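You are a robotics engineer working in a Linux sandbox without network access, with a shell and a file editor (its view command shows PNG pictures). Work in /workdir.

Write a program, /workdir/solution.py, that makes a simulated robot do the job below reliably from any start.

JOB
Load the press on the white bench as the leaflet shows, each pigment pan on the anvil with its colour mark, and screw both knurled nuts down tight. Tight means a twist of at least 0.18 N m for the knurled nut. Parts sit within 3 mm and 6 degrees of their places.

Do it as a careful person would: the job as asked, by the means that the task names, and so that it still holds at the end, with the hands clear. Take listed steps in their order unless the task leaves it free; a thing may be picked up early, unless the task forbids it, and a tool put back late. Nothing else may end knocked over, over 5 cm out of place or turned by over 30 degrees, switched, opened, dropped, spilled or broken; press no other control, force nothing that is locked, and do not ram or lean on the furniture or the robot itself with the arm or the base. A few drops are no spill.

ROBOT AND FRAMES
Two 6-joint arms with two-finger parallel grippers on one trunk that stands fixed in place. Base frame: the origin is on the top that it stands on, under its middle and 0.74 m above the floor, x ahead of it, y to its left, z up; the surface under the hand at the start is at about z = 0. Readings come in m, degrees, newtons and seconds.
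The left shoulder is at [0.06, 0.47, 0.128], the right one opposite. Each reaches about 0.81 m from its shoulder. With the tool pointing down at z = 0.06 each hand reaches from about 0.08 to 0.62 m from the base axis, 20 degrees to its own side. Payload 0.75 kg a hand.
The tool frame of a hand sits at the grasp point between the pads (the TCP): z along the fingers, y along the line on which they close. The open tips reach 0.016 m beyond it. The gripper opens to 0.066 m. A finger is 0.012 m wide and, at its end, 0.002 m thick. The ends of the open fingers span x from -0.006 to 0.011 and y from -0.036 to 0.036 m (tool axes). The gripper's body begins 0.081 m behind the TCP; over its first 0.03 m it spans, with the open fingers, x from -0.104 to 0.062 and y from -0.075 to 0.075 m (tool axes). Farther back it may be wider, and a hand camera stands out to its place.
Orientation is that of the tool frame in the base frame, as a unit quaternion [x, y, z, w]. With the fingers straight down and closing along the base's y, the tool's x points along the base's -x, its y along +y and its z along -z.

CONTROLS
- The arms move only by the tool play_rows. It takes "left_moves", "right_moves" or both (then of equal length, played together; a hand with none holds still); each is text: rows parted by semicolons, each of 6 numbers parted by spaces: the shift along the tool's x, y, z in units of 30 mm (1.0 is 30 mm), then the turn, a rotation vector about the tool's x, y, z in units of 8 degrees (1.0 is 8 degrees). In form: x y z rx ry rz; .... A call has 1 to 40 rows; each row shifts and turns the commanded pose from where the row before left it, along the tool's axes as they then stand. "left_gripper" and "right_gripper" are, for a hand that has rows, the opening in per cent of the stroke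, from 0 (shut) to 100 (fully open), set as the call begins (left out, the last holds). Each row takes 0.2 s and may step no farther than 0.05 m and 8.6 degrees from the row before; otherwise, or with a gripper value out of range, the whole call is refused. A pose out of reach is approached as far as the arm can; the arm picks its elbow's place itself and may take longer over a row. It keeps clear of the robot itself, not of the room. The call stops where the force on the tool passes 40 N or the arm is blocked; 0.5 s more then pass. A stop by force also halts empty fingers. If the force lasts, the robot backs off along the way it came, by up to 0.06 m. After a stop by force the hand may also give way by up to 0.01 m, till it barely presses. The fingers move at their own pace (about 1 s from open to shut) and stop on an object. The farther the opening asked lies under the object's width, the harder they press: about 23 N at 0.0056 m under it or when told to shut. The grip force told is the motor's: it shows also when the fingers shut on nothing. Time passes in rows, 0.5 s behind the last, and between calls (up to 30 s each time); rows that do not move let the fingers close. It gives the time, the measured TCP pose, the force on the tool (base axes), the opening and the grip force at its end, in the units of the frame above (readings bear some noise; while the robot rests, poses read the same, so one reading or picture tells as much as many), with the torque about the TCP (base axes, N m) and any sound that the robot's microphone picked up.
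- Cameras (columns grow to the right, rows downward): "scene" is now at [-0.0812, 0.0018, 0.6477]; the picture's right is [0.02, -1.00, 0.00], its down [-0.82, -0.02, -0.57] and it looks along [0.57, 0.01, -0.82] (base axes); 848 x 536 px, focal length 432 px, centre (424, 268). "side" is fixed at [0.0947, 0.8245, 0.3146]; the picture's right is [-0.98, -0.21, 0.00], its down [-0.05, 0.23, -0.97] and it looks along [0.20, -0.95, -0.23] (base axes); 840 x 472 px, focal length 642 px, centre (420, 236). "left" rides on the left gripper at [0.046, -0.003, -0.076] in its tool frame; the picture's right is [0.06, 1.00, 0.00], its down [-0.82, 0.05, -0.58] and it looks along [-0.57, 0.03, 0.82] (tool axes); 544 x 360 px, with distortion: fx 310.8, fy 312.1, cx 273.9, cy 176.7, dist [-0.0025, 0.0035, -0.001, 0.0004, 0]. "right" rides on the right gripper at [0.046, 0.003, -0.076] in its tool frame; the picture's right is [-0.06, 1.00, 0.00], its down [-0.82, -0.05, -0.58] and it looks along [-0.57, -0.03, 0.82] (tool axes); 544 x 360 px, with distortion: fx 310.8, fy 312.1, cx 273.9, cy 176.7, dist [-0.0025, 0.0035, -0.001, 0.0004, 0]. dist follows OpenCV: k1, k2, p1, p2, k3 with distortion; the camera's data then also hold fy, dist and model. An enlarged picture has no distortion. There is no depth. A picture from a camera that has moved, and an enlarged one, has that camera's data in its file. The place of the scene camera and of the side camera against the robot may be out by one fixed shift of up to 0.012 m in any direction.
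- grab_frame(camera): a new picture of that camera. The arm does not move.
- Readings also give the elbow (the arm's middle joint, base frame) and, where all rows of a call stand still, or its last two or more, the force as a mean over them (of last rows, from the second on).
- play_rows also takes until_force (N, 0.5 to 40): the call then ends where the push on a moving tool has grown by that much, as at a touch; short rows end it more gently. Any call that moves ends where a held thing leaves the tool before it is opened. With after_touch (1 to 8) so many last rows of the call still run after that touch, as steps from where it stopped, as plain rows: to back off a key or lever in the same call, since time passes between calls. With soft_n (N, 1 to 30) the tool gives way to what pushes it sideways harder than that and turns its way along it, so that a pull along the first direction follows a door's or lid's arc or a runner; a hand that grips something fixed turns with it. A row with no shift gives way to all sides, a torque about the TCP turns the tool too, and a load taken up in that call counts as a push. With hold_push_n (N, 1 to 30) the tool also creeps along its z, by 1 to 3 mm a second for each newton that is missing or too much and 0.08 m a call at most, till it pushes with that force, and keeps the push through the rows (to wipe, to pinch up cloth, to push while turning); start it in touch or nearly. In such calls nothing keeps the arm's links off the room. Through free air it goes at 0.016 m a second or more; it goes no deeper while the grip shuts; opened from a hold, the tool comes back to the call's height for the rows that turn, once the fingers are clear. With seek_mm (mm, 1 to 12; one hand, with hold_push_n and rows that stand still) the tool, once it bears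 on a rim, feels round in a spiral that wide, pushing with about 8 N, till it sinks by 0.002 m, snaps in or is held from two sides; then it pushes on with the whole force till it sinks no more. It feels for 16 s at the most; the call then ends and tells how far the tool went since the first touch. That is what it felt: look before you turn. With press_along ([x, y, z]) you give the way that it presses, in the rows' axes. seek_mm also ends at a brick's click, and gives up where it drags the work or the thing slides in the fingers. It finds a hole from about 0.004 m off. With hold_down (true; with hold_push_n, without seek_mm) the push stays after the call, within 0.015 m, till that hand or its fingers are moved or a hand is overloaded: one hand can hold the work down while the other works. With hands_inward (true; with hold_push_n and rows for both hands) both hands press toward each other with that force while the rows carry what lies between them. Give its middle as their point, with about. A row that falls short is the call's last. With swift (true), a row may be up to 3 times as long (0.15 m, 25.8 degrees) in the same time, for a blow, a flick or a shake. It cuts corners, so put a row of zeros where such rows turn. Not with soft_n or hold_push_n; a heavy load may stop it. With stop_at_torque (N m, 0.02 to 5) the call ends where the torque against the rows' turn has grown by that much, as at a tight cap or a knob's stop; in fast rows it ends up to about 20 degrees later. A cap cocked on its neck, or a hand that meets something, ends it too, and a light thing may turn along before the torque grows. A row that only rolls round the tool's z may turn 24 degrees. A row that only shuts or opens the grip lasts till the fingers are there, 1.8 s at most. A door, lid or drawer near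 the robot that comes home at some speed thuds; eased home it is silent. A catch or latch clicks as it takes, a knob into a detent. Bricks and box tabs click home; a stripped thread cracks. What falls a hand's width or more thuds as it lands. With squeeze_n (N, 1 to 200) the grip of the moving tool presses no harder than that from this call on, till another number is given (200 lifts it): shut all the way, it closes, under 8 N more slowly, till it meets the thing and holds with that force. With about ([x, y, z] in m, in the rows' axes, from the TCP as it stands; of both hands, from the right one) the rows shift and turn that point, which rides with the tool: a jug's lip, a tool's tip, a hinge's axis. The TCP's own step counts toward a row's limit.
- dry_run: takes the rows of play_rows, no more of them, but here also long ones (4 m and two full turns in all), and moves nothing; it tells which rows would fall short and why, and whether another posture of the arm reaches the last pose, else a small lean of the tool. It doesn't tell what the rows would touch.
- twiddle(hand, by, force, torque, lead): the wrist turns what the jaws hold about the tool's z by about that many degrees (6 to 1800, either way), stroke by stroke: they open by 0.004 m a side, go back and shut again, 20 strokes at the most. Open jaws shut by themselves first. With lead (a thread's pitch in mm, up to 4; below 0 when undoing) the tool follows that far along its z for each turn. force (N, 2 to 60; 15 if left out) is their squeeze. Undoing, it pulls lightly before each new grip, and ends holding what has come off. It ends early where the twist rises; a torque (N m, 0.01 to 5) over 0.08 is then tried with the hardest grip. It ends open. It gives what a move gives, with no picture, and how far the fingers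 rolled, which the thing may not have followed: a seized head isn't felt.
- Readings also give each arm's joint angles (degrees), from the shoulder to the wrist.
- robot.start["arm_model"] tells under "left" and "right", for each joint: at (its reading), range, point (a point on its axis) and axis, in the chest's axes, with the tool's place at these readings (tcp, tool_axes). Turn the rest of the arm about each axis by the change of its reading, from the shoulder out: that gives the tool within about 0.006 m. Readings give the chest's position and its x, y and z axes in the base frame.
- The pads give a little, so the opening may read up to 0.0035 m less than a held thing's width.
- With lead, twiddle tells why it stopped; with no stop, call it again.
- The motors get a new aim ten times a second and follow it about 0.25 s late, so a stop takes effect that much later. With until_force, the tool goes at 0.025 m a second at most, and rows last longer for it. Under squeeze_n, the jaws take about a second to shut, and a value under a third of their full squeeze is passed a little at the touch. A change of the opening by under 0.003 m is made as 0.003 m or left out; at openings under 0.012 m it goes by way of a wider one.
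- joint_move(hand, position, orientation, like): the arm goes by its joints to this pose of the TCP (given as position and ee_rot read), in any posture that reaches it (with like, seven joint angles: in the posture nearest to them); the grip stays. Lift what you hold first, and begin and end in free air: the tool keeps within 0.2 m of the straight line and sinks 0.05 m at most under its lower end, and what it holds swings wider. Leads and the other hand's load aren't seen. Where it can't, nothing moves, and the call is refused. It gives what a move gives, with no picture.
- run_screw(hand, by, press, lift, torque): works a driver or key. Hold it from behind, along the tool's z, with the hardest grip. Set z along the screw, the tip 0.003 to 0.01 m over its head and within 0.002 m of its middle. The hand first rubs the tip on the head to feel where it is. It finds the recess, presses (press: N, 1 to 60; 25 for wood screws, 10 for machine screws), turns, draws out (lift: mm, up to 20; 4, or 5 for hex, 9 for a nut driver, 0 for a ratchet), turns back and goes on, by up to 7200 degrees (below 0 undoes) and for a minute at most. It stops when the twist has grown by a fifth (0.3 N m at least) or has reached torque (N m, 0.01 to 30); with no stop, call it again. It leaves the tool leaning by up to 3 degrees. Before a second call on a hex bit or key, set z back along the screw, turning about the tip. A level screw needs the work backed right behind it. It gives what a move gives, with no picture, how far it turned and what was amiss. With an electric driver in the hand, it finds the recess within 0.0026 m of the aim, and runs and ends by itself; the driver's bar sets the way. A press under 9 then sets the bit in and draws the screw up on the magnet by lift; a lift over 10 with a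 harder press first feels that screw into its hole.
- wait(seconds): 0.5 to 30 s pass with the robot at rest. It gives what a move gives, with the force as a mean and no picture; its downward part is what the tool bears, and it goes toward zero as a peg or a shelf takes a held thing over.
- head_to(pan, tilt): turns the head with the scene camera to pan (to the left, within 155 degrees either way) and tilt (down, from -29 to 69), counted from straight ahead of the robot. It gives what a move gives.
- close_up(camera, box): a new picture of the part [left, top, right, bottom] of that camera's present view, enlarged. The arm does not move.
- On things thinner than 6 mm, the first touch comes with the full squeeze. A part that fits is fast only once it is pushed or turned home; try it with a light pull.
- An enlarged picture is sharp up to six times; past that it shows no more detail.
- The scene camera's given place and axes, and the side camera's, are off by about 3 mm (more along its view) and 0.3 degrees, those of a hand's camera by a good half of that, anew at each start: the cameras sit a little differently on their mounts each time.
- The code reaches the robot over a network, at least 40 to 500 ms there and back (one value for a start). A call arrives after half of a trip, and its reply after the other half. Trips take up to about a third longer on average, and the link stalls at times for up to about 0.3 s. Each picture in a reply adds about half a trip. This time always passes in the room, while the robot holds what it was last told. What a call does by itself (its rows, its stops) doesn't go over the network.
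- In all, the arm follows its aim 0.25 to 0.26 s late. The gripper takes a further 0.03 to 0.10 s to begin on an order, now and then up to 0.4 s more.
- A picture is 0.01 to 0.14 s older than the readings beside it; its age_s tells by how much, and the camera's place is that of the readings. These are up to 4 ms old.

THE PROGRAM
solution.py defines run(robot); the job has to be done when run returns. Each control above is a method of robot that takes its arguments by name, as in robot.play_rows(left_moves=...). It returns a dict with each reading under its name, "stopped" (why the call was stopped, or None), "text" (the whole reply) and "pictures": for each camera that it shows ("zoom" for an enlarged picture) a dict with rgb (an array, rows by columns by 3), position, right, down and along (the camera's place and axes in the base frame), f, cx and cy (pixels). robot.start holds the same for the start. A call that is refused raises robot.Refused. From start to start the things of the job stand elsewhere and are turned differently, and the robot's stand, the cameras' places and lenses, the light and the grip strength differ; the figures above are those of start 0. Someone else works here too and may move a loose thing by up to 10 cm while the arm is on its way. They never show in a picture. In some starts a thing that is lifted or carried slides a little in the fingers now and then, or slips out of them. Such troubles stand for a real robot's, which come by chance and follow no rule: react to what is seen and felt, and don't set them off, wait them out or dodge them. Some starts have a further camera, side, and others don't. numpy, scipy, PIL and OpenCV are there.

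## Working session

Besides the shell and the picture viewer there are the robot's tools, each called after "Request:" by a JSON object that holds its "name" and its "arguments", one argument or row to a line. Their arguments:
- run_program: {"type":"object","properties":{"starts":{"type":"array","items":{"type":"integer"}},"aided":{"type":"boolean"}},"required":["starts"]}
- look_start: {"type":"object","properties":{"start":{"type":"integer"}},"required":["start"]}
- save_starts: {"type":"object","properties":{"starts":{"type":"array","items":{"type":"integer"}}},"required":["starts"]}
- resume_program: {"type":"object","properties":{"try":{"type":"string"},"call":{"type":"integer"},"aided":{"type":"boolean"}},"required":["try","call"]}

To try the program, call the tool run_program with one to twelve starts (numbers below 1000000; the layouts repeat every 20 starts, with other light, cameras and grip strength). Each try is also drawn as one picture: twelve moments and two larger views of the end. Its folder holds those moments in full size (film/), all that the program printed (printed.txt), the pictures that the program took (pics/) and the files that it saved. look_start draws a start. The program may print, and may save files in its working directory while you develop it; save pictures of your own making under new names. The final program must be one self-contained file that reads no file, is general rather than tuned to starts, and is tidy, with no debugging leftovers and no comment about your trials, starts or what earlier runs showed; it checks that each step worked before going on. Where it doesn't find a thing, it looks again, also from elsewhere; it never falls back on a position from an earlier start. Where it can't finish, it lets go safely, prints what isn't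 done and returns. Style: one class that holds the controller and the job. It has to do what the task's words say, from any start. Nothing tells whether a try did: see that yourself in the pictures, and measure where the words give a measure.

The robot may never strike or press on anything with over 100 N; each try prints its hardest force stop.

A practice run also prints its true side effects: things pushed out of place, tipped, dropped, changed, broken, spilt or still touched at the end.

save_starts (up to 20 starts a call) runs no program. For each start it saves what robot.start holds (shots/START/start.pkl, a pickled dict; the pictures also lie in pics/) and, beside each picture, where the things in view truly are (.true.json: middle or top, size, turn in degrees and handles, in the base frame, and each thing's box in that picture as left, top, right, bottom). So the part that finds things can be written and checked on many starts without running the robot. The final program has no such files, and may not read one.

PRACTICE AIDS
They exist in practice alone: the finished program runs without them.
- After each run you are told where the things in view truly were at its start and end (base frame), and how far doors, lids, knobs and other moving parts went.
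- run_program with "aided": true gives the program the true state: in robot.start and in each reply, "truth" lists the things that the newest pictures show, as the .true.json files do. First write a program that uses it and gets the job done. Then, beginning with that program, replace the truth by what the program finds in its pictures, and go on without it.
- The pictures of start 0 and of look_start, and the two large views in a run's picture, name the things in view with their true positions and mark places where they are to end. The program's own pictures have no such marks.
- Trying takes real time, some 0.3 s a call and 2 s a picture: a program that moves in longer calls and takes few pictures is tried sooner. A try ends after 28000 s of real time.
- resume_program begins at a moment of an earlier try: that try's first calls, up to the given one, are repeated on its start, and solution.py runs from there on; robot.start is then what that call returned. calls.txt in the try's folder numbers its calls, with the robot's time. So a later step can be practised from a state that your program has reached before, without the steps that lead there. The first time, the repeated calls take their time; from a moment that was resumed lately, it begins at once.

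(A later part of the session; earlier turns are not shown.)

```bash
cd /workdir/dev; sed -n 420,850p p5_class.py
```

```text
                raise Lost(thing)
        self.look_around(arm, view, thing)

    def look_around(self, arm, view, thing=None):
        eye = self.where(arm.camera)[:3, 3]
        for other in sorted(self.things, key=lambda t: norm(self.where(t)[:3, 3] - eye))[:8]:
            if other is not thing and other.parent is None:
                self.sees(arm.camera, view, other, INCIDENTAL)
        return view

    def look_closely(self, arm, thing):
        if not self.sees(arm.camera, self.close_view(arm, thing), thing):
            self.look(arm, thing)

    def measure_held(self, arm):
        """Measures how the thing sits in the fingers, in which it may have slid; tells whether all seems well."""
        view = self.close_view(arm, arm.held)
        for shift, turn in ((0.5, 1.0), (3, 8)):
            self.loosen(arm.held, np.diag(np.r_[shift, 0.05, shift, np.radians([0.2, turn, 0.1])] ** 2))
            if self.sees(arm.camera, view, arm.held) or not self.shows(arm, view, arm.held):
                return True
        return False

    def check_hold(self, arm):
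        thing = arm.held
        if thing and arm.opening < 0.3 * thing.part.width:
            self.let_go(arm)
            raise Lost(thing, "has slipped out of the fingers")

    @staticmethod
    def flat_guesses(eye, view, kind, body):
        """Where in a picture a part of this kind may be standing on the bench or in a tray."""
        ray = eye[:3, :3] @ np.r_[(view.size / 2 - view.centre) / view.focal, 1]
        middle = eye[:3, 3] - ray * eye[2, 3] / ray[2]
        turns = (0,) if body.round else np.radians(np.arange(0, 360 if kind == "press" else 180, 2.5))
        plane = inv(eye) @ standing(middle[0], middle[1], PARTS[kind].foot)
        return [pose for _, pose in search(view, body, plane, 290, turns, 7 if body.round else 2)]

    def fallen_guesses(self, eye, view, kind, body):
        """Where a lost part may be lying aslant: a round one where the bench has changed, a long one on the press."""
        found, centres, radius, depths, count = [], self.suspects, 25, (0,), 4
        if not body.round:
            centres, radius, depths, count = [apply(self.press.pose, (0, 0, 45))], 110, np.linspace(-0.12, 0.12, 9), 16
            found = self.flat_guesses(eye, view, kind, body)
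        for centre in centres:
            if (np.abs(project(view, apply(inv(eye), centre)) / view.size - 0.5) < 0.45).all():
                poses = [inv(eye) @ shifted(attitude, centre + depth * (eye[:3, 3] - centre))
                         for attitude in attitudes(body, yaw_of(self.lost[kind])) for depth in depths]
                found += [pose for _, pose in rummage(view, body, poses, radius, 2)[:count]]
        return found

    def sighting(self, camera, view, kind, shapes, guess):
        """How well a part of this kind, at about the guessed pose, explains a picture."""
        body, expected, eye, seen = shapes[kind], PARTS[kind], self.where(camera), guess
        fallen, upturned = shapes is FALLEN_SHAPES, shapes is UPTURNED_SHAPES
        for _ in range(2 + fallen):
            covers = self.nuts_on(seen) if kind == "press" else ()
            prior = (guess, spread(12, 12, 12, 4)) if fallen else (seen, spread(3, 5, 1, 3))
            match = refine(view, body, seen, *prior, covers)
            seen = match.pose
        pose, towards = eye @ seen, inv(seen)[:3, 3]
        if not fallen:
            ray = pose[:3, 3] - eye[:3, 3]
            pose = standing(*(eye[:3, 3] + ray * (expected.foot - eye[2, 3]) / ray[2]), yaw_of(pose))
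        if tilt_of(pose) <= LYING:
            colour, mottle = colour_at(view, seen, expected.face)
        elif body.round and body.walls:
            colour, mottle = colour_at(view, seen, flank(body, towards))[0], None
        else:
            return None
        shade = "light" if upturned else expected.shade
        suits = shade in shades(colour, mottle) or kind == "press" and len(self.steps) < len(STEPS)
        whole = match.seen / shown(body, level_edges(body, towards), seen, covers)[:, 10].sum()
        if not (match.score > 0.45 and whole > 0.7 and suits and is_on_bench(pose[:3, 3])):
            return None
        doubts = fallen + upturned + sum(norm((pose - other)[:3, 3]) < 15 for other in self.refuted)
        return Record(score=match.score * min(whole, 1) - 0.12 * doubts, pose=pose, fallen=fallen, upturned=upturned,
                      colour=colour, camera=camera, view=view)

    def sightings(self, pictures, kind):
        """Everything in these pictures that looks like a part of this kind, the best first."""
        ways = [(self.shapes, self.flat_guesses)]
        if kind in self.lost and self.press:
            ways += [(FALLEN_SHAPES, self.fallen_guesses)] + [(UPTURNED_SHAPES, self.flat_guesses)] * (kind == "pan")
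        found = [self.sighting(camera, view, kind, shapes, guess) for camera, view in pictures
                 for shapes, guesses in ways for guess in guesses(self.where(camera), view, kind, shapes[kind])]
        return sorted(filter(None, found), key=lambda each: -each.score)

    def overlook(self, place):
        """Takes the nearer free hand to where it has a good view of a place, and tells which one that is."""
        arm = min(self.arms, key=lambda a: (a.held is not None, norm(place[:2, 3] - a.links.shoulder[:2])))
        self.park_others(arm)
        heading = bearing(arm.links, place[:3, 3]) + (0.6, -0.6, 0)[self.surveys % 3]
        self.travel(arm, standing(*place[:2, 3], POST_TOP + 40, heading) @ standing(-20) @ holding(0, 0), FULL_OPENING)
        return arm

    def viewpoints(self):
        """Sets of pictures of the bench: first from the head, then from the hands."""
        for arm in self.arms:
            self.park(arm)
        for pan, tilt in ((0, 58), (8, 63)):
            self.note(self.robot.head_to(pan=pan, tilt=tilt))
            wide = make_view(self.robot.grab_frame(camera="scene")["pictures"]["scene"])
            self.follow(self.head, wide.pose)
            self.bench = Record(view=wide, eye=self.head.pose, white=np.percentile(wide.rgb, 75, axis=(0, 1)))
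            if pan == 0:
                self.untouched = self.untouched or wide
                self.suspects = changes(wide, self.untouched, 25)
            for patches in (PATCHES, NEAR_PATCHES) if self.lost else (PATCHES,):
                yield [(self.head, self.enlarged("scene", wide, self.head, list(product(*patch, [10]))))
                       for patch in patches]
        for place in list(self.lost.values()):
            arm = self.overlook(place)
            yield [(arm.camera, self.look_around(arm, self.hand_view(arm)))]
        for arm in [arm for arm in self.arms if not arm.held]:
            side = np.sign(arm.links.shoulder[1])
            self.park_others(arm)
            for x, y in ((230, 330), (230, 150), (120, 230), (200, 20)):
                self.travel(arm, standing(x, y * side, 190, -0.3 * side) @ holding(0, -10), FULL_OPENING)
                yield [(arm.camera, self.look_around(arm, self.hand_view(arm)))]

    def is_over(self, thing, kind, pose):
        """Whether a part at this pose would be within the outline of a thing."""
        points = apply(pose, [(0, 0, 0)] if SHAPES[kind].round else [(x, 0, 0) for x in (-70, 0, 70)])
        local = apply(inv(self.where(thing)), points)
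        local[:, 2] = thing.body.solids[0].low + 1
        return distance_to(local, thing.body.solids).max() < 3

    def is_doubled(self, kind, pose, camera, ignored=None):
        """Whether a part that is seen at this pose is in line with a known one of its kind."""
        places = [self.where(thing) for thing in self.things if thing.kind == kind and thing is not ignored]
        if self.press:
            places += [self.slot_pose(slot, PARTS[kind].seat) for each, slot in STEPS
                       if each == kind and (each, slot) not in self.steps]
        middle, eye = (0, 0, SHAPES[kind].height / 2), self.where(camera)[:3, 3]
        ray = apply(pose, middle) - eye
        return any(norm(np.cross(apply(place, middle) - eye, ray)) < 13 * norm(ray) for place in places)

    def anvil_for(self, sighting):
        """The anvil whose mark has the colour that was sighted; an upturned pan is taken for the one wanted next."""
        if sighting.upturned:
            return self.steps[0][1]
        return next((x for x, hue in self.marks.items() if abs(wrapped(hue_of(sighting.colour) - hue)) < 0.65), None)

    def is_new(self, kind, sighting):
        """Whether what was sighted can be a part that is lacking."""
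        if kind == "pan":
            anvil = self.anvil_for(sighting)
            if (kind, anvil) not in self.steps or any(belongs(thing, kind, anvil) for thing in self.things):
                return False
        covered = not sighting.fallen and any(self.is_over(thing, kind, sighting.pose) for thing in self.things)
        return self.lacking(kind) and not covered and not self.is_doubled(kind, sighting.pose, sighting.camera)

    def survey(self):
        """Looks for the press and all parts that are not known; faint likenesses count only on later rounds."""
        self.surveys += 1
        for least in (0.6, 0.42, -np.inf) if self.lost else (0, 0):
            for pictures in self.viewpoints():
                for kind in filter(self.lacking, PARTS):
                    for each in self.sightings(pictures, kind):
                        if each.score > least and self.is_new(kind, each):
                            self.adopt(kind, each)
                if not any(self.lacking(kind) for kind in PARTS):
                    return
        if self.press is None:
            raise Setback("the press is not to be found")

    def lacking(self, kind):
        wanted = 1 if kind == "press" else sum(step[0] == kind for step in self.steps)
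        return kind in PARTS and wanted > sum(thing.kind == kind for thing in self.things)

    def new_thing(self, kind, pose, parent, covariance):
        """A thing is grounded while it stands level off the press, and stray if it had to be found again."""
        return self.new_frame(pose, parent, covariance, kind=kind, body=self.shapes[kind], part=PARTS[kind],
                              origin=None, rest=None, grounded=False, stray=False, upturned=False)

    def adopt(self, kind, sighting):
        self.lost.pop(kind, None)
        covariance = spread(10, 10, 8, 3) if sighting.fallen else spread(10, 0.2, 0.1, 3)
        thing = self.new_thing(kind, sighting.pose, None, covariance)
        thing.sighted, thing.anvil, thing.upturned = sighting.pose, self.anvil_for(sighting), sighting.upturned
        thing.stray, thing.grounded = self.surveys > 1, self.surveys == 1
        self.things.append(thing)
        if kind == "press":
            self.adopt_press(thing, sighting)
            return
        if thing.upturned or tilt_of(thing.pose) > LYING:
            thing.body = (UPTURNED_SHAPES if thing.upturned else FALLEN_SHAPES)[kind]
        self.sees(sighting.camera, sighting.view, thing)
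        self.loosen(thing, spread(0.5, 1.2, 0.4, 0))
        if thing.stray:
            ray = thing.pose[:3, 3] - self.where(sighting.camera)[:3, 3]
            ray = np.r_[ray / norm(ray), 0, 0, 0]
            rested = moved(thing.pose, ray * (TRAY_FLOOR - self.heights(thing).min()) / ray[2])
            if sighting.fallen and thing.body.round and not self.is_over(self.press, kind, rested):
                thing.pose = rested
            self.loosen(thing, np.outer(ray, ray) * 9 ** 2 + spread(0, 0, 4, 0))

    def inspect(self, thing):
        """Finds out from close by how a part lies that has fallen or been moved; tells which hand has looked."""
        arm = self.overlook(thing.pose)
        self.look(arm, thing)
        self.loosen(thing, spread(2, 2, 2, 1))
        view = self.close_view(arm, thing)
        if thing.kind == "nut" and tilt_of(thing.pose) <= LYING:
            self.look_for_hub(arm, view, thing)
        if (not self.sees(arm.camera, view, thing) or self.heights(thing).min() < -10
                or self.is_doubled(thing.kind, thing.pose, arm.camera, thing)):
            raise Lost(thing)
        if tilt_of(thing.pose) > LYING:
            heading = np.arctan2(thing.pose[1, 2], thing.pose[0, 2])
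            thing.pose = slanting(thing.pose[:3, 3], heading, np.radians(tilt_of(thing.pose)))
        unsure = 2.5 if not thing.body.round else 16 if thing.body.height < 10 else 8
        thing.grounded = (tilt_of(thing.pose) < unsure and thing.pose[2, 3] < 18
                          and not self.is_over(self.press, thing.kind, thing.pose))
        if thing.grounded and thing.body.round:
            self.attach(thing, None, standing(*thing.pose[:3, 3], yaw_of(thing.pose)), spread(3, 4, 0.3, 1))
            self.look_closely(arm, thing)
        self.mark_snags(arm, thing)
        return arm

    def look_for_hub(self, arm, view, nut):
        """A nut has much the same outline either way up; it is upturned if its hub shows."""
        eye = self.where(arm.camera)
        guess = inv(eye) @ standing(*nut.pose[:2, 3], max(nut.pose[2, 3], 0))
        upright, upturned = (fit(view, body, guess, spread(4, 6, 2, 1)) for body in (nut.body, UPTURNED_SHAPES["nut"]))
        if upturned.score > max(upright.score, 0.55):
            nut.body, nut.upturned = UPTURNED_SHAPES["nut"], True
            self.attach(nut, None, eye @ upturned.pose, spread(2, 3, 2, 1))

    def heights(self, thing):
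        return apply(self.where(thing), thing.body.edges[:, :3])[:, 2]

    def mark_snags(self, arm, thing):
        """Notes the edges that show around a thing, such as a tray's rim, for the finger ends to keep off."""
        steps, eye, back = np.arange(-39, 40, 1.5), self.where(arm.camera), inv(thing.pose)
        points = np.array(list(product(steps, steps, [0]))) + (*thing.pose[:2, 3], self.heights(thing).min())
        own = hidden(apply(back, points), apply(back, eye[:3, 3]), thing.body.solids, 2.5)
        marked = points[ridges(arm.wide, apply(inv(eye), points)) & ~own]
        self.snags = np.vstack([self.snags, marked + (0, 0, RIM_HEIGHT)])

    def level_out(self, arm, thing):
        """A round stray that stands upright must be on the bench, in a tray, or on one of its stands."""
        around = ring(0, 0, thing.part.width / 2 + 12, 12)[:, :3]
        bare = self.bareness(apply(thing.pose, around)) > 0.6
        level = 0.0 if bare else min((0.0, TRAY_FLOOR, thing.part.foot), key=lambda z: abs(z - thing.pose[2, 3]))
        if abs(level - thing.pose[2, 3]) < (8 if bare else 4):
            self.attach(thing, None, standing(*thing.pose[:2, 3], level, yaw_of(thing.pose)), spread(2, 0.6, 0.3, 1))
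            self.look_closely(arm, thing)

    def adopt_press(self, press, sighting):
        """Reads the colour marks at first sight; later the press is known not to have turned round."""
        self.press, view = press, sighting.view
        if self.heading is not None and abs(wrapped(yaw_of(press.pose) - self.heading)) > np.pi / 2:
            press.pose = press.pose @ standing(yaw=np.pi)
        self.sees(sighting.camera, view, press)
        if self.heading is None:
            pose = inv(self.where(sighting.camera)) @ press.pose
            for x in ANVILS:
                patches = [disc(BASE_TOP, (1, 2.5)) + (x + along, MARK_Y, 0) for along in (-9, 0, 9)]
                self.marks[x] = hue_of(max((colour_at(view, pose, patch)[0] for patch in patches), key=np.ptp))

    def forget(self, thing):
        self.things = [other for other in self.things if other is not thing]
        if thing is self.press:
            self.press, self.heading = None, yaw_of(thing.pose)

    # ------------------------------------------------------------ planning

    def clearance(self, tool, opening, ignored):
        """The least distance between the hand and anything but the ignored thing."""
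        points = apply(tool, hand_points(round(opening)))
        lowest, best = points[:, 2].min(), 40.0
        if points[hand_points(round(opening))[:, 2] < -20, 2].min() < 12:
            return 0.0
        for body, pose in [(t.body, self.where(t)) for t in self.things if t is not ignored] + [(TRUNK, np.eye(4))]:
            solids = [s for s in body.solids if s.high + pose[2, 3] > lowest + 0.5]
            if solids and norm(pose[:2, 3] - tool[:2, 3]) < body.radius + 260:
                near = points[points[:, 2] < pose[2, 3] + body.height + best]
                best = distance_to(apply(inv(pose), near), solids).min(initial=best)
        return best

    def awkwardness(self, arm, tool, thing, opening=None):
        """What speaks against holding or touching a thing with the tool there."""
        read = self.as_read(arm, tool)
        bend, pitch, roll = posture(arm.links, read)
        high = within_reach(arm.links, raised(read, 150 - read[2, 3]), EASY_BEND)
        _, high_pitch, high_roll = posture(arm.links, high)
        if (bend < LEAST_BEND + 3 or bend > 155 or pitch < 20 or max(pitch, high_pitch) > MOST_PITCH
                or max(abs(roll), abs(high_roll), abs(np.degrees(swivel(arm.links, tool)))) > 163):
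            return np.inf
        opening = opening or thing.part.width + SPARE_OPENING
        gap = min(self.clearance(self.comfortable(arm, raised(tool, h)) if h else tool, opening, thing)
                  for h in ((0, 35, 70) if bend < 50 else (0,)))
        if gap <= 1.5:
            return np.inf
        strain = (max(0, 56 - bend) / 14) ** 2 + (roll / 220) ** 2 + 20 * tool[2, 1] ** 2
        return strain + (8 / gap) ** 2 + 0.2 * at_finger_ends(self.snags, tool, opening)

    def stance(self, arm, thing, place, grip):
        """The best of the poses in which the thing can be held at a place, as its cost and the thing's pose."""
        turns = range(0, 360, 15) if tilt_of(place) <= LYING else (-15, 0, 15, 165, 180, 195)
        poses = [place @ standing(yaw=np.radians(turn)) for turn in (turns if thing.body.round else (0, 180))]
        return min(((self.awkwardness(arm, pose @ grip, thing), pose) for pose in poses), key=lambda item: item[0])

    def carry_plan(self, thing, source, target):
        """The best way for one hand to take a thing from one place to another."""
        best = Record(cost=np.inf)
        height, lying = thing.part.grip + (thing.kind == "pan" and thing.parent is not None), tilt_of(source) > LYING
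        for lean, arm in product(STEEP_LEANS if lying else LEANS, self.arms):
            cost, grip = (lean / 14) ** 2 + 0.2 * (lean < 0), holding(height, lean)
            if lying:
                cost, grip = (abs(lean) + 30 - tilt_of(source)) ** 2 / 200, holding_aslant(thing.body, lean)
            if cost < best.cost:
                cost += self.stance(arm, thing, target, tipped(grip) @ grip)[0]
            if cost < best.cost:
                more, pose = self.stance(arm, thing, source, grip)
                if cost + more < best.cost:
                    best = Record(cost=cost + more, arm=arm, grip=grip, turn=yaw_of(inv(source) @ pose))
        return best

    def bareness(self, points):
        """The share of these points at which the bench's own top shows."""
        view = self.bench.view
        rgb = lookup(view.rgb, project(view, apply(inv(self.bench.eye), points))[None])[0] / self.bench.white
        return np.mean((rgb.min(1) > 0.4) & (rgb.max(1) < 1.22 * rgb.min(1)))

    def elbowroom(self, thing, place):
        """Gaps from the room that a thing and the fingers need at a place to the other things, and its bareness."""
        half = (thing.body.radius + 12, thing.part.width / 2 + 20)
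        points = apply(place, list(product(np.linspace(-half[0], half[0], 15), np.linspace(-half[1], half[1], 5), [0])))
        gaps = [distance_to(apply(inv(self.where(other)), points + (0, 0, 12)), other.body.solids)
                for other in self.things if other is not thing]
        return np.min(gaps + [norm(points, axis=1) - 65], axis=0), self.bareness(points)

    def resting_places(self, thing):
        """Free places on the bench where one hand can leave a thing for the other, the roomiest first."""
        yaws, found = (0,) if thing.body.round else np.radians((0, 45, 90, 135)), []
        for x, y, yaw in product(range(130, 300, 20), range(-100, 101, 25), yaws):
            place = standing(x, y, 0, yaw)
            gaps, bareness = self.elbowroom(thing, place)
            if gaps.min() > 10 and bareness == 1:
                found.append((min(gaps.min(), 50) - 0.15 * (x + abs(y)), place))
        return [place for _, place in sorted(found, key=lambda item: -item[0])[:4]]

    def shifting_plan(self, thing, places):
        """How to carry a lying part, as it lies, to where there is room to set it upright."""
        best, source = Record(cost=np.inf), self.where(thing)
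        for place, yaw in product(places[:2], np.radians(range(0, 360, 30))):
            laid = slanting(place[:3, 3] + (0, 0, thing.body.radius), yaw, np.radians(tilt_of(source)))
            laid = laid @ standing(z=-thing.body.height / 3)
            later = self.carry_plan(thing, laid, place).cost
            for arm, lean in product(self.arms, (90, -90, 108, -108, 124, -124)) if later < best.cost else ():
                grip = holding_aslant(thing.body, lean)
                (first, pose), (second, rest) = (self.stance(arm, thing, each, grip) for each in (source, laid))
                if first + second + later < best.cost:
                    best = Record(cost=first + second + later, arm=arm, grip=grip, turn=yaw_of(inv(source) @ pose),
                                  rest=rest)
        return best

    def tipping_stance(self, arm, thing):
        """The best of the poses in which a hand lies almost level over a free place, with its cost."""
        tools = [standing(*place[:2, 3], 66, yaw) @ holding(0, 80)
                 for place in self.resting_places(thing) for yaw in np.radians(range(0, 360, 15))]
        costs = [(self.awkwardness(arm, tool, thing), tool) for tool in tools]
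        return min(costs, key=lambda item: item[0], default=(np.inf, None))

    def tipping_plan(self, thing, source):
        """The best way for one hand to take an upturned part aslant and turn it over."""
        best, grip = Record(cost=np.inf), holding(2.5, -34)
        for arm in self.arms:
            cost, pose = self.stance(arm, thing, source, grip)
            if cost < best.cost:
                cost += self.tipping_stance(arm, thing)[0]
            if cost < best.cost:
                best = Record(cost=cost, arm=arm, grip=grip, turn=yaw_of(inv(source) @ pose))
        return best

    def plan(self, thing, slot):
        """The next carry of a thing: its last one, or one to the bench, where it is taken anew."""
        def last(start):
            return self.tipping_plan(thing, start) if thing.upturned else self.carry_plan(thing, start, target)

        source, target = self.where(thing), self.slot_pose(slot, thing.part.release)
        best = Record(cost=np.inf) if tilt_of(source) > LYING or thing.upturned and thing.stray else last(source)
        best.rest = None
        lowest = best.cost - 3.5
        for place in self.resting_places(thing) if lowest > 0.8 else ():
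            first = self.carry_plan(thing, source, place)
            if first.cost < lowest:
                second = last(place)
                if first.cost + second.cost < lowest:
                    best, best.rest, lowest = first, place, first.cost + second.cost - 0.3
        if best.cost == np.inf and tilt_of(source) > LYING:
            best = self.shifting_plan(thing, self.resting_places(thing))
        return best

    def slot_pose(self, slot, height):
        return self.press.pose @ standing(slot, 0, height)

    # ------------------------------------------------------------ handling

    def pick(self, arm, thing, grip, turn):
        """Closes in on a thing with two looks, grips it and lifts it."""
        thing.pose = thing.pose @ standing(yaw=turn)
        opening = thing.part.width + SPARE_OPENING
        above = self.heights(thing).max() - apply(self.where(thing) @ grip, (TIP_MIDDLE, 0, TIP_Z))[2] + 7
        self.travel(arm, self.where(thing) @ grip @ standing(z=-43 - above), opening)
        self.loosen(thing, spread(2, 0.3, 0.1, 1))
        self.look(arm, thing)
        self.settle(arm, raised(self.where(thing) @ grip, 12 if thing.kind == "plunger" else above), 1.5, 2.0)
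        self.look_closely(arm, thing)
        if thing.stray and thing.grounded and thing.body.round:
            self.level_out(arm, thing)
        if thing.grounded:
            thing.origin = standing(*thing.pose[:3, 3], yaw_of(thing.pose))
        self.settle(arm, self.where(thing) @ grip, 1.1, 0.6 if thing.kind in ("pan", "tile") else 1.1)
        self.set_grip(arm, 0)
        if not thing.part.width - 4.5 < arm.opening < thing.part.width + 2.5:
            self.set_grip(arm, max(opening, arm.opening + 6))
            raise Lost(thing)
        pose = inv(arm.pose) @ self.where(thing)
        pose[1, 3] = 0
        self.attach(thing, arm, pose, spread(0.6, 0.6, 1.0, 1.5))
        arm.held, thing.tries, thing.grounded, thing.stray = thing, 0, False, False
        self.rise(arm, 35)
        self.check_hold(arm)

    def let_go(self, arm):
        thing, arm.held = arm.held, None
        self.attach(thing, None, self.where(thing), spread(1.5, 1.5, 2, 2))
```

```bash
cd /workdir/dev; sed -n 850,1240p p5_class.py; cat p9_run.py
```

```text
        self.attach(thing, None, self.where(thing), spread(1.5, 1.5, 2, 2))
        self.set_grip(arm, thing.part.width + SPARE_OPENING)

    def hold_at(self, arm, place):
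        """The tool's pose that puts the held thing at a place."""
        return place @ inv(arm.held.pose)

    def put_down(self, arm, place):
        """Lowers the held thing till it bears on its place, and looks at it after letting go."""
        thing, grip, level, lying = arm.held, inv(arm.held.pose), place[2, 3], tilt_of(place) > LYING
        if not lying:
            place = self.stance(arm, thing, place, tipped(grip) @ grip)[1] @ tipped(grip)
            place = raised(place, thing.body.radius * sin(np.radians(tilt_of(place))))
        self.travel(arm, raised(self.hold_at(arm, place), 45))
        self.measure_held(arm)
        self.look_around(arm, self.hand_view(arm), thing)
        self.settle(arm, raised(self.hold_at(arm, place), 12), 2, 2)
        self.lower(arm, raised(self.hold_at(arm, place), -10), 2.5)
        self.play(arm, [raised(arm.command, 4.5)] * 2)
        self.let_go(arm)
        if lying:
            self.loosen(thing, spread(3, 1, 3, 3))
        else:
            self.attach(thing, None, standing(*thing.pose[:2, 3], level, yaw_of(thing.pose)), spread(3, 0.4, 0.2, 2))
            thing.body = (UPTURNED_SHAPES if thing.upturned else SHAPES)[thing.kind]
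        thing.grounded, thing.stray = not lying, lying
        self.rise(arm, 45)
        self.look(arm, thing)

    def put_back(self, arm):
        """Sets the held part down where it was meant to rest, where it was taken, or else where there is room."""
        thing = arm.held
        places = [place for place in (thing.rest, thing.origin) if place is not None] or self.resting_places(thing)
        if not places:
            raise Setback(f"there is no room for the {thing.part.name}")
        self.put_down(arm, places[0])

    def draw_clear(self, thing):
        """Bears on the top of a part that leaves no room for the fingers, and draws it to where there is more."""
        def openness(shift):
            gaps, bareness = self.elbowroom(thing, standing(*(place[:2, 3] + shift[:2]), 0, yaw_of(place)))
            return 3 * np.mean(np.clip(gaps, -2, 4)) / 6 + bareness - 0.003 * norm(shift)

        place, opening = self.where(thing), 3 if thing.body.round else 47
        turns, top = range(0, 360, 30) if thing.body.round else (90, 270), thing.part.face[0, 2]
        touches = [standing(yaw=np.radians(turn)) @ holding(top, lean) for turn in turns for lean in LEANS]
        cost, arm, touch = min(((self.awkwardness(arm, place @ touch, thing, opening) + touch[2, 0] ** 2, arm, touch)
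                                for arm in self.arms for touch in touches), key=lambda item: item[0])
        if cost == np.inf or not thing.stray or tilt_of(place) > LYING:
            raise Lost(thing, "lies where no hand can take it to its place")
        shift = max((point[:3] for far in (20, 30, 40) for point in ring(0, 0, far, 16)), key=openness)
        self.park_others(arm)
        self.travel(arm, raised(place @ touch, 50), FULL_OPENING)
        self.look(arm, thing)
        self.set_grip(arm, opening)
        self.settle(arm, raised(self.where(thing) @ touch, 10), 2, 2)
        self.lower(arm, raised(self.where(thing) @ touch, -10), 2.5)
        self.play(arm, straight(arm.command, shifted(arm.command, shift), 4))
        raise Lost(thing, "had to be drawn clear")

    def turn_over(self, arm):
        """Tips the held part past its edge low over the bench, and lets it fall over."""
        thing = arm.held
        cost, tool = self.tipping_stance(arm, thing)
        if cost == np.inf:
            self.put_back(arm)
            return
        self.travel(arm, raised(tool, 90))
        self.move(arm, straight(arm.pose, tool, 12))
        self.let_go(arm)
        self.move(arm, straight(arm.pose, raised(tool, 90), 15))
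        raise Lost(thing, "had to be turned over")

    def sight(self, arm, place):
        """Measures the press on the way to a slot, from where the held thing leaves it in view."""
        thing = arm.held
        if not thing.body.round:
            near = np.sign(apply(inv(self.press.pose @ place), arm.links.shoulder)[1])
            aside = near * (thing.part.width / 2 + 14)
            far = self.hold_at(arm, self.press.pose @ place @ standing(0, -aside, POST_TOP + 7))
            other = -aside if norm(self.comfortable(arm, far) - far) < 6 else 1.4 * aside
            stops = [(0, 55 * near, POST_TOP + 24), (0, other, POST_TOP + 7), (0, aside, POST_TOP + 7)]
        elif thing.kind == "nut":
            stops = [(*inv(place)[:2, 3], POST_TOP + 30), (17, 0, POST_TOP + 10)]
        else:
            stops = [(0, 0, POST_TOP + 26), (0, 0, thing.part.entry + 32)]
        for stop in stops:
            goal = self.hold_at(arm, self.press.pose @ place @ standing(*stop))
            if stop is stops[0]:
                self.travel(arm, vantage(goal))
                self.measure_held(arm)
            else:
                self.settle(arm, self.comfortable(arm, goal), 3, 2.5)
            self.look(arm, self.press)
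        if thing.kind == "nut":
            post = apply(self.press.pose @ place, corners(22, 60, POST_TOP))
            self.sees(arm.camera, self.hand_view(arm, post), self.press)

    def insert(self, arm, place):
        """Lowers the held thing into its slot; each new try aims a little differently."""
        thing = arm.held
        along, across = OFFSETS[self.insertions % len(OFFSETS)]
        self.insertions, thing.tries = self.insertions + 1, thing.tries + 1
        place = place @ standing(along, across, 0, 0 if thing.body.round else -0.009 * across)

        def goal(height):
            return self.hold_at(arm, self.press.pose @ raised(place, height))

        entry, yaw = thing.part.entry, 2.0 if thing.body.round else 0.25
        self.settle(arm, goal(entry + 4), 1.0, 1.2, 2 * yaw)
        if not self.measure_held(arm):
            raise Setback(f"the {thing.part.name} cannot be made out in the fingers")
        if thing.body.round:
            self.look(arm, self.press)
        self.settle(arm, goal(entry + 2.5), thing.part.slack, 1.2, yaw)
        if not thing.body.round:
            before, left = thing.pose, self.lower(arm, goal(entry - 4.5), 2.5)
            if left > 2.5 or not self.measure_held(arm) or tilt_of(inv(before) @ thing.pose) > 1.5:
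                raise Setback(f"the {thing.part.name} has not found both posts")
            self.slide_down(arm, place)
        elif self.lower(arm, goal(thing.part.release), 2.5) > 3.2:
            raise Setback(f"the {thing.part.name} does not go down")

    def slide_down(self, arm, place):
        """Takes a long part down the posts; if it rests on the threads' ends or a plunger, it is lifted and shifted."""
        seat, bias, height = arm.held.part.seat, arm.bias, None
        free = max(seat, THREAD_END - 11)
        for shift in SHIFTS:
            foot = self.hold_at(arm, self.press.pose @ place @ standing(*shift))
            if height is not None:
                arm.bias = bias
                self.move(arm, [raised(foot, height + (9 if height > THREAD_END - 2.5 else 2))] * 2)
            height = free + self.lower(arm, raised(foot, free), 3, 9)
            if height < free + 2.2:
                self.lower(arm, raised(foot, seat), 3.5, 12, 0)
                return
        raise Setback(f"the {arm.held.part.name} does not go down")

    def is_seated(self, arm, thing, slot):
        """Looks at a part that has left the fingers over its slot."""
        seat = standing(slot, 0, thing.part.seat, yaw_of(inv(self.press.pose) @ self.where(thing)))
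        self.loosen(self.press, spread(0.5, 0.01, 0.01, 0.3))
        for shift, tilt in ((1.5, 3), (4, 6)):
            self.attach(thing, self.press, seat, spread(shift, shift, tilt, 1))
            self.rise(arm, 25)
            self.look(arm, self.press)
            view = self.close_view(arm, thing)
            seen = self.observe(arm.camera, view, thing, SEATED_SHAPES[thing.kind], self.covers(arm.camera, thing))
            if seen and self.is_itself(arm, view, thing):
                offset = thing.pose[:3, 3] - seat[:3, 3]
                if thing.body.round:
                    down = abs(offset[2]) < 4.5 and tilt_of(thing.pose) < (12 if thing.kind == "tile" else 5)
                else:
                    down = offset[2] + POSTS[1] * abs(thing.pose[2, 0]) < (2.6 if thing.kind == "bar" else 7)
                return down and norm(offset[:2]) < thing.part.leeway
        raise Lost(thing)

    def is_itself(self, arm, view, thing):
        """Anvil, pan, tile and plunger have the same outline, but every other one of them is coloured."""
        coloured = is_coloured(view, self.relation(arm.camera, thing)[0], thing.part.face)
        return coloured == {"pan": True, "tile": False, "plunger": True}.get(thing.kind, coloured)

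    def absorb(self, thing, slot):
        """A seated part counts as a piece of the press from now on, and its step as done."""
        self.forget(thing)
        self.steps.remove((thing.kind, slot))
        if thing.kind == "nut":
            self.nut_heights[slot] = thing.part.seat
        elif thing.kind != "tile":
            self.shapes["press"] = self.press.body = joined(self.press.body, thing.body, slot, thing.part.seat)

    # ------------------------------------------------------------ screwing

    def stroke_plan(self, nut):
        """The hand, its grip and the headings for a stroke on a nut that is long and comfortable."""
        best, centre = Record(cost=np.inf), self.where(nut)[:3, 3]
        for lean, half, arm in product((0, 8, 16, 24), (140, 110, 80, 60, 45, 30), self.arms):
            yaws = bearing(arm.links, centre) + np.radians(np.linspace(half, -half, int(half / 3.6) + 2))
            cost, grip = (lean / 12) ** 2 + 130 / half, holding(5.5, lean)
            if cost < best.cost:
                cost += max(self.awkwardness(arm, standing(*centre, yaw) @ grip, nut)
                            for yaw in np.linspace(yaws[0], yaws[-1], 7))
            if cost < best.cost:
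                best = Record(cost=cost, arm=arm, grip=grip, yaws=yaws)
        if best.cost == np.inf:
            raise Setback("no hand can turn the nut")
        return best

    def on_nut(self, nut, plan, yaw):
        return standing(*self.where(nut)[:2, 3], self.press.pose[2, 3] + NUT_SEAT, yaw) @ plan.grip

    def sweep(self, arm, poses, **options):
        """Takes the hand through poses, leading each joint on its own way; tells whether it got through."""
        aims = [self.aim(arm, pose) for pose in poses]
        ways = np.clip(np.diff([joint_angles(arm.links, aim) for aim in aims], axis=0) / 0.12 - (0, 1, 0, 0), -1, 1)
        commands = [led(arm.links, aim, way) for aim, way in zip(aims, np.vstack([ways[0], ways]))]
        return self.play(arm, commands + commands[-1:], **options)

    def stroke(self, nut, plan, drag, firm):
        """Turns the nut once, freely or in small firm steps, and swings back; tells whether the nut resisted."""
        arm, first, span = plan.arm, plan.yaws[0], plan.yaws[0] - plan.yaws[-1]
        opening, room = nut.part.width + SPARE_OPENING, 2 * np.pi * (self.nut_heights[nut.slot] - NUT_FREE) / PITCH
        yaws = first - np.radians(np.arange(0, 61, 3)) if firm else plan.yaws[plan.yaws > first - room]
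        poses = [shifted(self.on_nut(nut, plan, yaw), (0, 0, -1.5) - drag * (first - yaw) / span) for yaw in yaws]
        self.settle(arm, self.on_nut(nut, plan, first), 1.3, 1.5, tries=5)
        self.set_grip(arm, 0)
        if abs(arm.opening - nut.part.width) > 5:
            self.set_grip(arm, opening)
            raise Setback("the fingers miss the nut")
        if firm:
            for step in zip(poses, poses[1:]):
                if not self.sweep(arm, step) or arm.twist > TIGHT:
                    break
            resisted = arm.twist > TIGHT
        else:
            resisted = not self.sweep(arm, poses, stop_at_torque=0.2) or arm.twist > 0.2
        went = swivel(arm.links, poses[0]) - swivel(arm.links, arm.pose)
        self.nut_heights[nut.slot] -= PITCH * went / (2 * np.pi)
        way_back = [self.on_nut(nut, plan, yaw) for yaw in np.linspace(first - went, first, int(abs(went) / 0.125) + 2)]
        self.move(arm, [arm.pose] * 4 + [raised(pose, 10) for pose in [arm.pose] + way_back], opening)
        return resisted

    def find_nut(self, arm, nut):
        """Measures the nut, with which the hand may have drawn the press a little aside."""
        nut.pose[2, 3] = self.nut_height(nut.slot)
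        view = self.close_view(arm, nut)
        for shift in (1.2, 4):
            self.loosen(self.press, spread(shift, 0.02, 0.01, 0.5 * shift))
            if self.sees(arm.camera, view, nut):
                return self.where(nut)[:3, 3]
        raise Lost(self.press)

    def nut_height(self, slot):
        return max(NUT_SEAT, self.nut_heights[slot])

    def tighten(self, slot):
        """Screws a nut down till it resists a firm stroke; tells whether it is then seen on the bar."""
        nut = self.new_thing("nut", standing(slot, 0, self.nut_height(slot)), self.press, spread(0.3, 0.7, 0.5, 1))
        nut.slot = slot
        plan = self.stroke_plan(nut)
        arm, drag, resisted = plan.arm, np.zeros(3), False
        self.park_others(arm)
        self.travel(arm, vantage(raised(self.on_nut(nut, plan, plan.yaws.mean()), 45)), nut.part.width + SPARE_OPENING)
        self.look(arm, self.press)
        self.travel(arm, raised(self.on_nut(nut, plan, plan.yaws[0]), 10))
        home = place = self.find_nut(arm, nut)
        for _ in range(int(20 * np.pi / np.ptp(plan.yaws)) + 8):
            firm = resisted or self.nut_heights[slot] < NUT_FREE + 0.1
            resisted = self.stroke(nut, plan, drag, firm)
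            before, place = place, self.find_nut(arm, nut)
            if firm and resisted:
                return self.is_down(arm, nut)
            if not resisted:
                drag = np.clip(drag + 0.6 * (place - before) + 0.15 * (place - home), -6, 6) * (1, 1, 0)
        raise Setback("the nut turns without getting tight")

    def is_down(self, arm, nut):
        """Whether a nut that resists has reached the bar, by the count of its turns and by its look."""
        counted = self.nut_heights[nut.slot] < NUT_FREE + 0.3
        self.travel(arm, vantage(raised(arm.pose, 30)))
        self.look(arm, self.press)
        self.loosen(nut, spread(0.1, 3, 0.1, 1))
        if not self.sees(arm.camera, self.close_view(arm, nut), nut):
            return counted
        down = nut.pose[2, 3] < NUT_SEAT + (5.5 if counted else 2.5)
        if down:
            self.nut_heights[nut.slot] = NUT_SEAT
        return down

    # ------------------------------------------------------------ the leaflet

    def choose(self, kind, slot):
        """The part for a slot: the pan whose colour goes with its mark, or else the nearest one."""
        loose = [thing for thing in self.things if belongs(thing, kind, slot)]
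        if not loose:
            raise Setback(f"a {PARTS[kind].name} is not to be found")
        return min(loose, key=lambda thing: norm(self.where(thing)[:2, 3] - self.press.pose[:2, 3]))

    def place(self, arm, slot):
        """Brings the held part to its slot and checks its seat."""
        thing = arm.held
        cost, pose = self.stance(arm, thing, self.slot_pose(slot, thing.part.release + 1.5), inv(thing.pose))
        if cost == np.inf or thing.tries >= 4:
            self.put_back(arm)
            return
        place = standing(slot, 0, 0, yaw_of(inv(self.press.pose) @ pose))
        try:
            self.sight(arm, place)
            self.insert(arm, place)
            self.let_go(arm)
        except Lost as loss:
            if loss.thing is not thing or norm((inv(self.press.pose) @ thing.pose)[:2, 3] - (slot, 0)) > 10:
                raise
        if self.is_seated(arm, thing, slot):
            self.absorb(thing, slot)

    def has_landed(self, arm, thing):
        """Whether a stray has fallen right into a seat that is meant for it."""
        for kind, slot in self.steps:
            offset = self.where(thing)[:3, 3] - self.slot_pose(slot, thing.part.seat)[:3, 3]
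            if belongs(thing, kind, slot) and norm(offset * (1, 1, 0.5)) < 6 and tilt_of(thing.pose) < 20:
                thing.stray = False
                if self.is_seated(arm, thing, slot):
                    self.absorb(thing, slot)
                    return True
        return False

    def advance(self, kind, slot):
        """Takes a part to its place, or as far as one hand can."""
        if self.lacking("press") or self.lacking(kind):
            self.survey()
        if kind == "tighten":
            if self.tighten(slot):
                self.steps.pop(0)
            return
        arm = next((arm for arm in self.arms if arm.held), None)
        if arm is None:
            thing = self.choose(kind, slot)
            if thing.stray and self.has_landed(self.inspect(thing), thing):
                return
            plan = self.plan(thing, slot)
            if plan.cost == np.inf:
                self.draw_clear(thing)
            arm = plan.arm
            self.park_others(arm)
            thing.rest = plan.rest
            self.pick(arm, thing, plan.grip, plan.turn)
        if arm.held.rest is not None:
            self.put_back(arm)
        elif arm.held.upturned:
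            self.turn_over(arm)
        else:
            self.place(arm, slot)

    def retreat(self, setback):
        """Lifts the hands clear, and allows for what they may have shifted."""
        for arm in self.arms:
            if not arm.parked:
                self.rise(arm, 30)
        if isinstance(setback, Lost):
            thing = setback.thing
            self.forget(thing)
            if thing.kind != "press":
                self.lost[thing.kind] = self.where(thing)
                if thing.stray:
                    self.refuted.append(thing.sighted)
        elif self.press:
            self.loosen(self.press, spread(2, 0.02, 0.02, 1))

    def install(self, kind, slot):
        """Works on the next step of the leaflet until a step is seen to be done."""
        self.insertions, self.snags = 0, np.zeros((0, 3))
        left, reason = len(self.steps), "it did not come right"
        for _ in range(16):
            try:
                self.advance(kind, slot)
            except (Setback, self.robot.Refused) as setback:
                reason = str(setback)
                self.retreat(setback)
            if len(self.steps) < left:
                return
        raise Setback(reason)

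    def prepare(self):
        for arm in self.arms:
            self.park(arm)
            self.find_fingers(arm)

    def withdraw(self):
        """Puts back what is still held and takes the hands away."""
        for arm in self.arms:
            for _ in range(3):
                try:
                    if arm.held:
                        self.put_back(arm)
                    self.park(arm)
                except (Setback, self.robot.Refused) as setback:
                    self.retreat(setback)

    def work(self):
        try:
            self.prepare()
            while self.steps:
                self.install(*self.steps[0])
            print("The press is loaded and both nuts are tight.")
        except (Setback, self.robot.Refused) as setback:
            left = [PARTS[kind].name if kind in PARTS else "tightening" for kind, _ in self.steps]
            print(f"Not finished ({setback}). Still to do:", ", ".join(left))
        self.withdraw()


def run(robot):
    PressLoader(robot).work()
```

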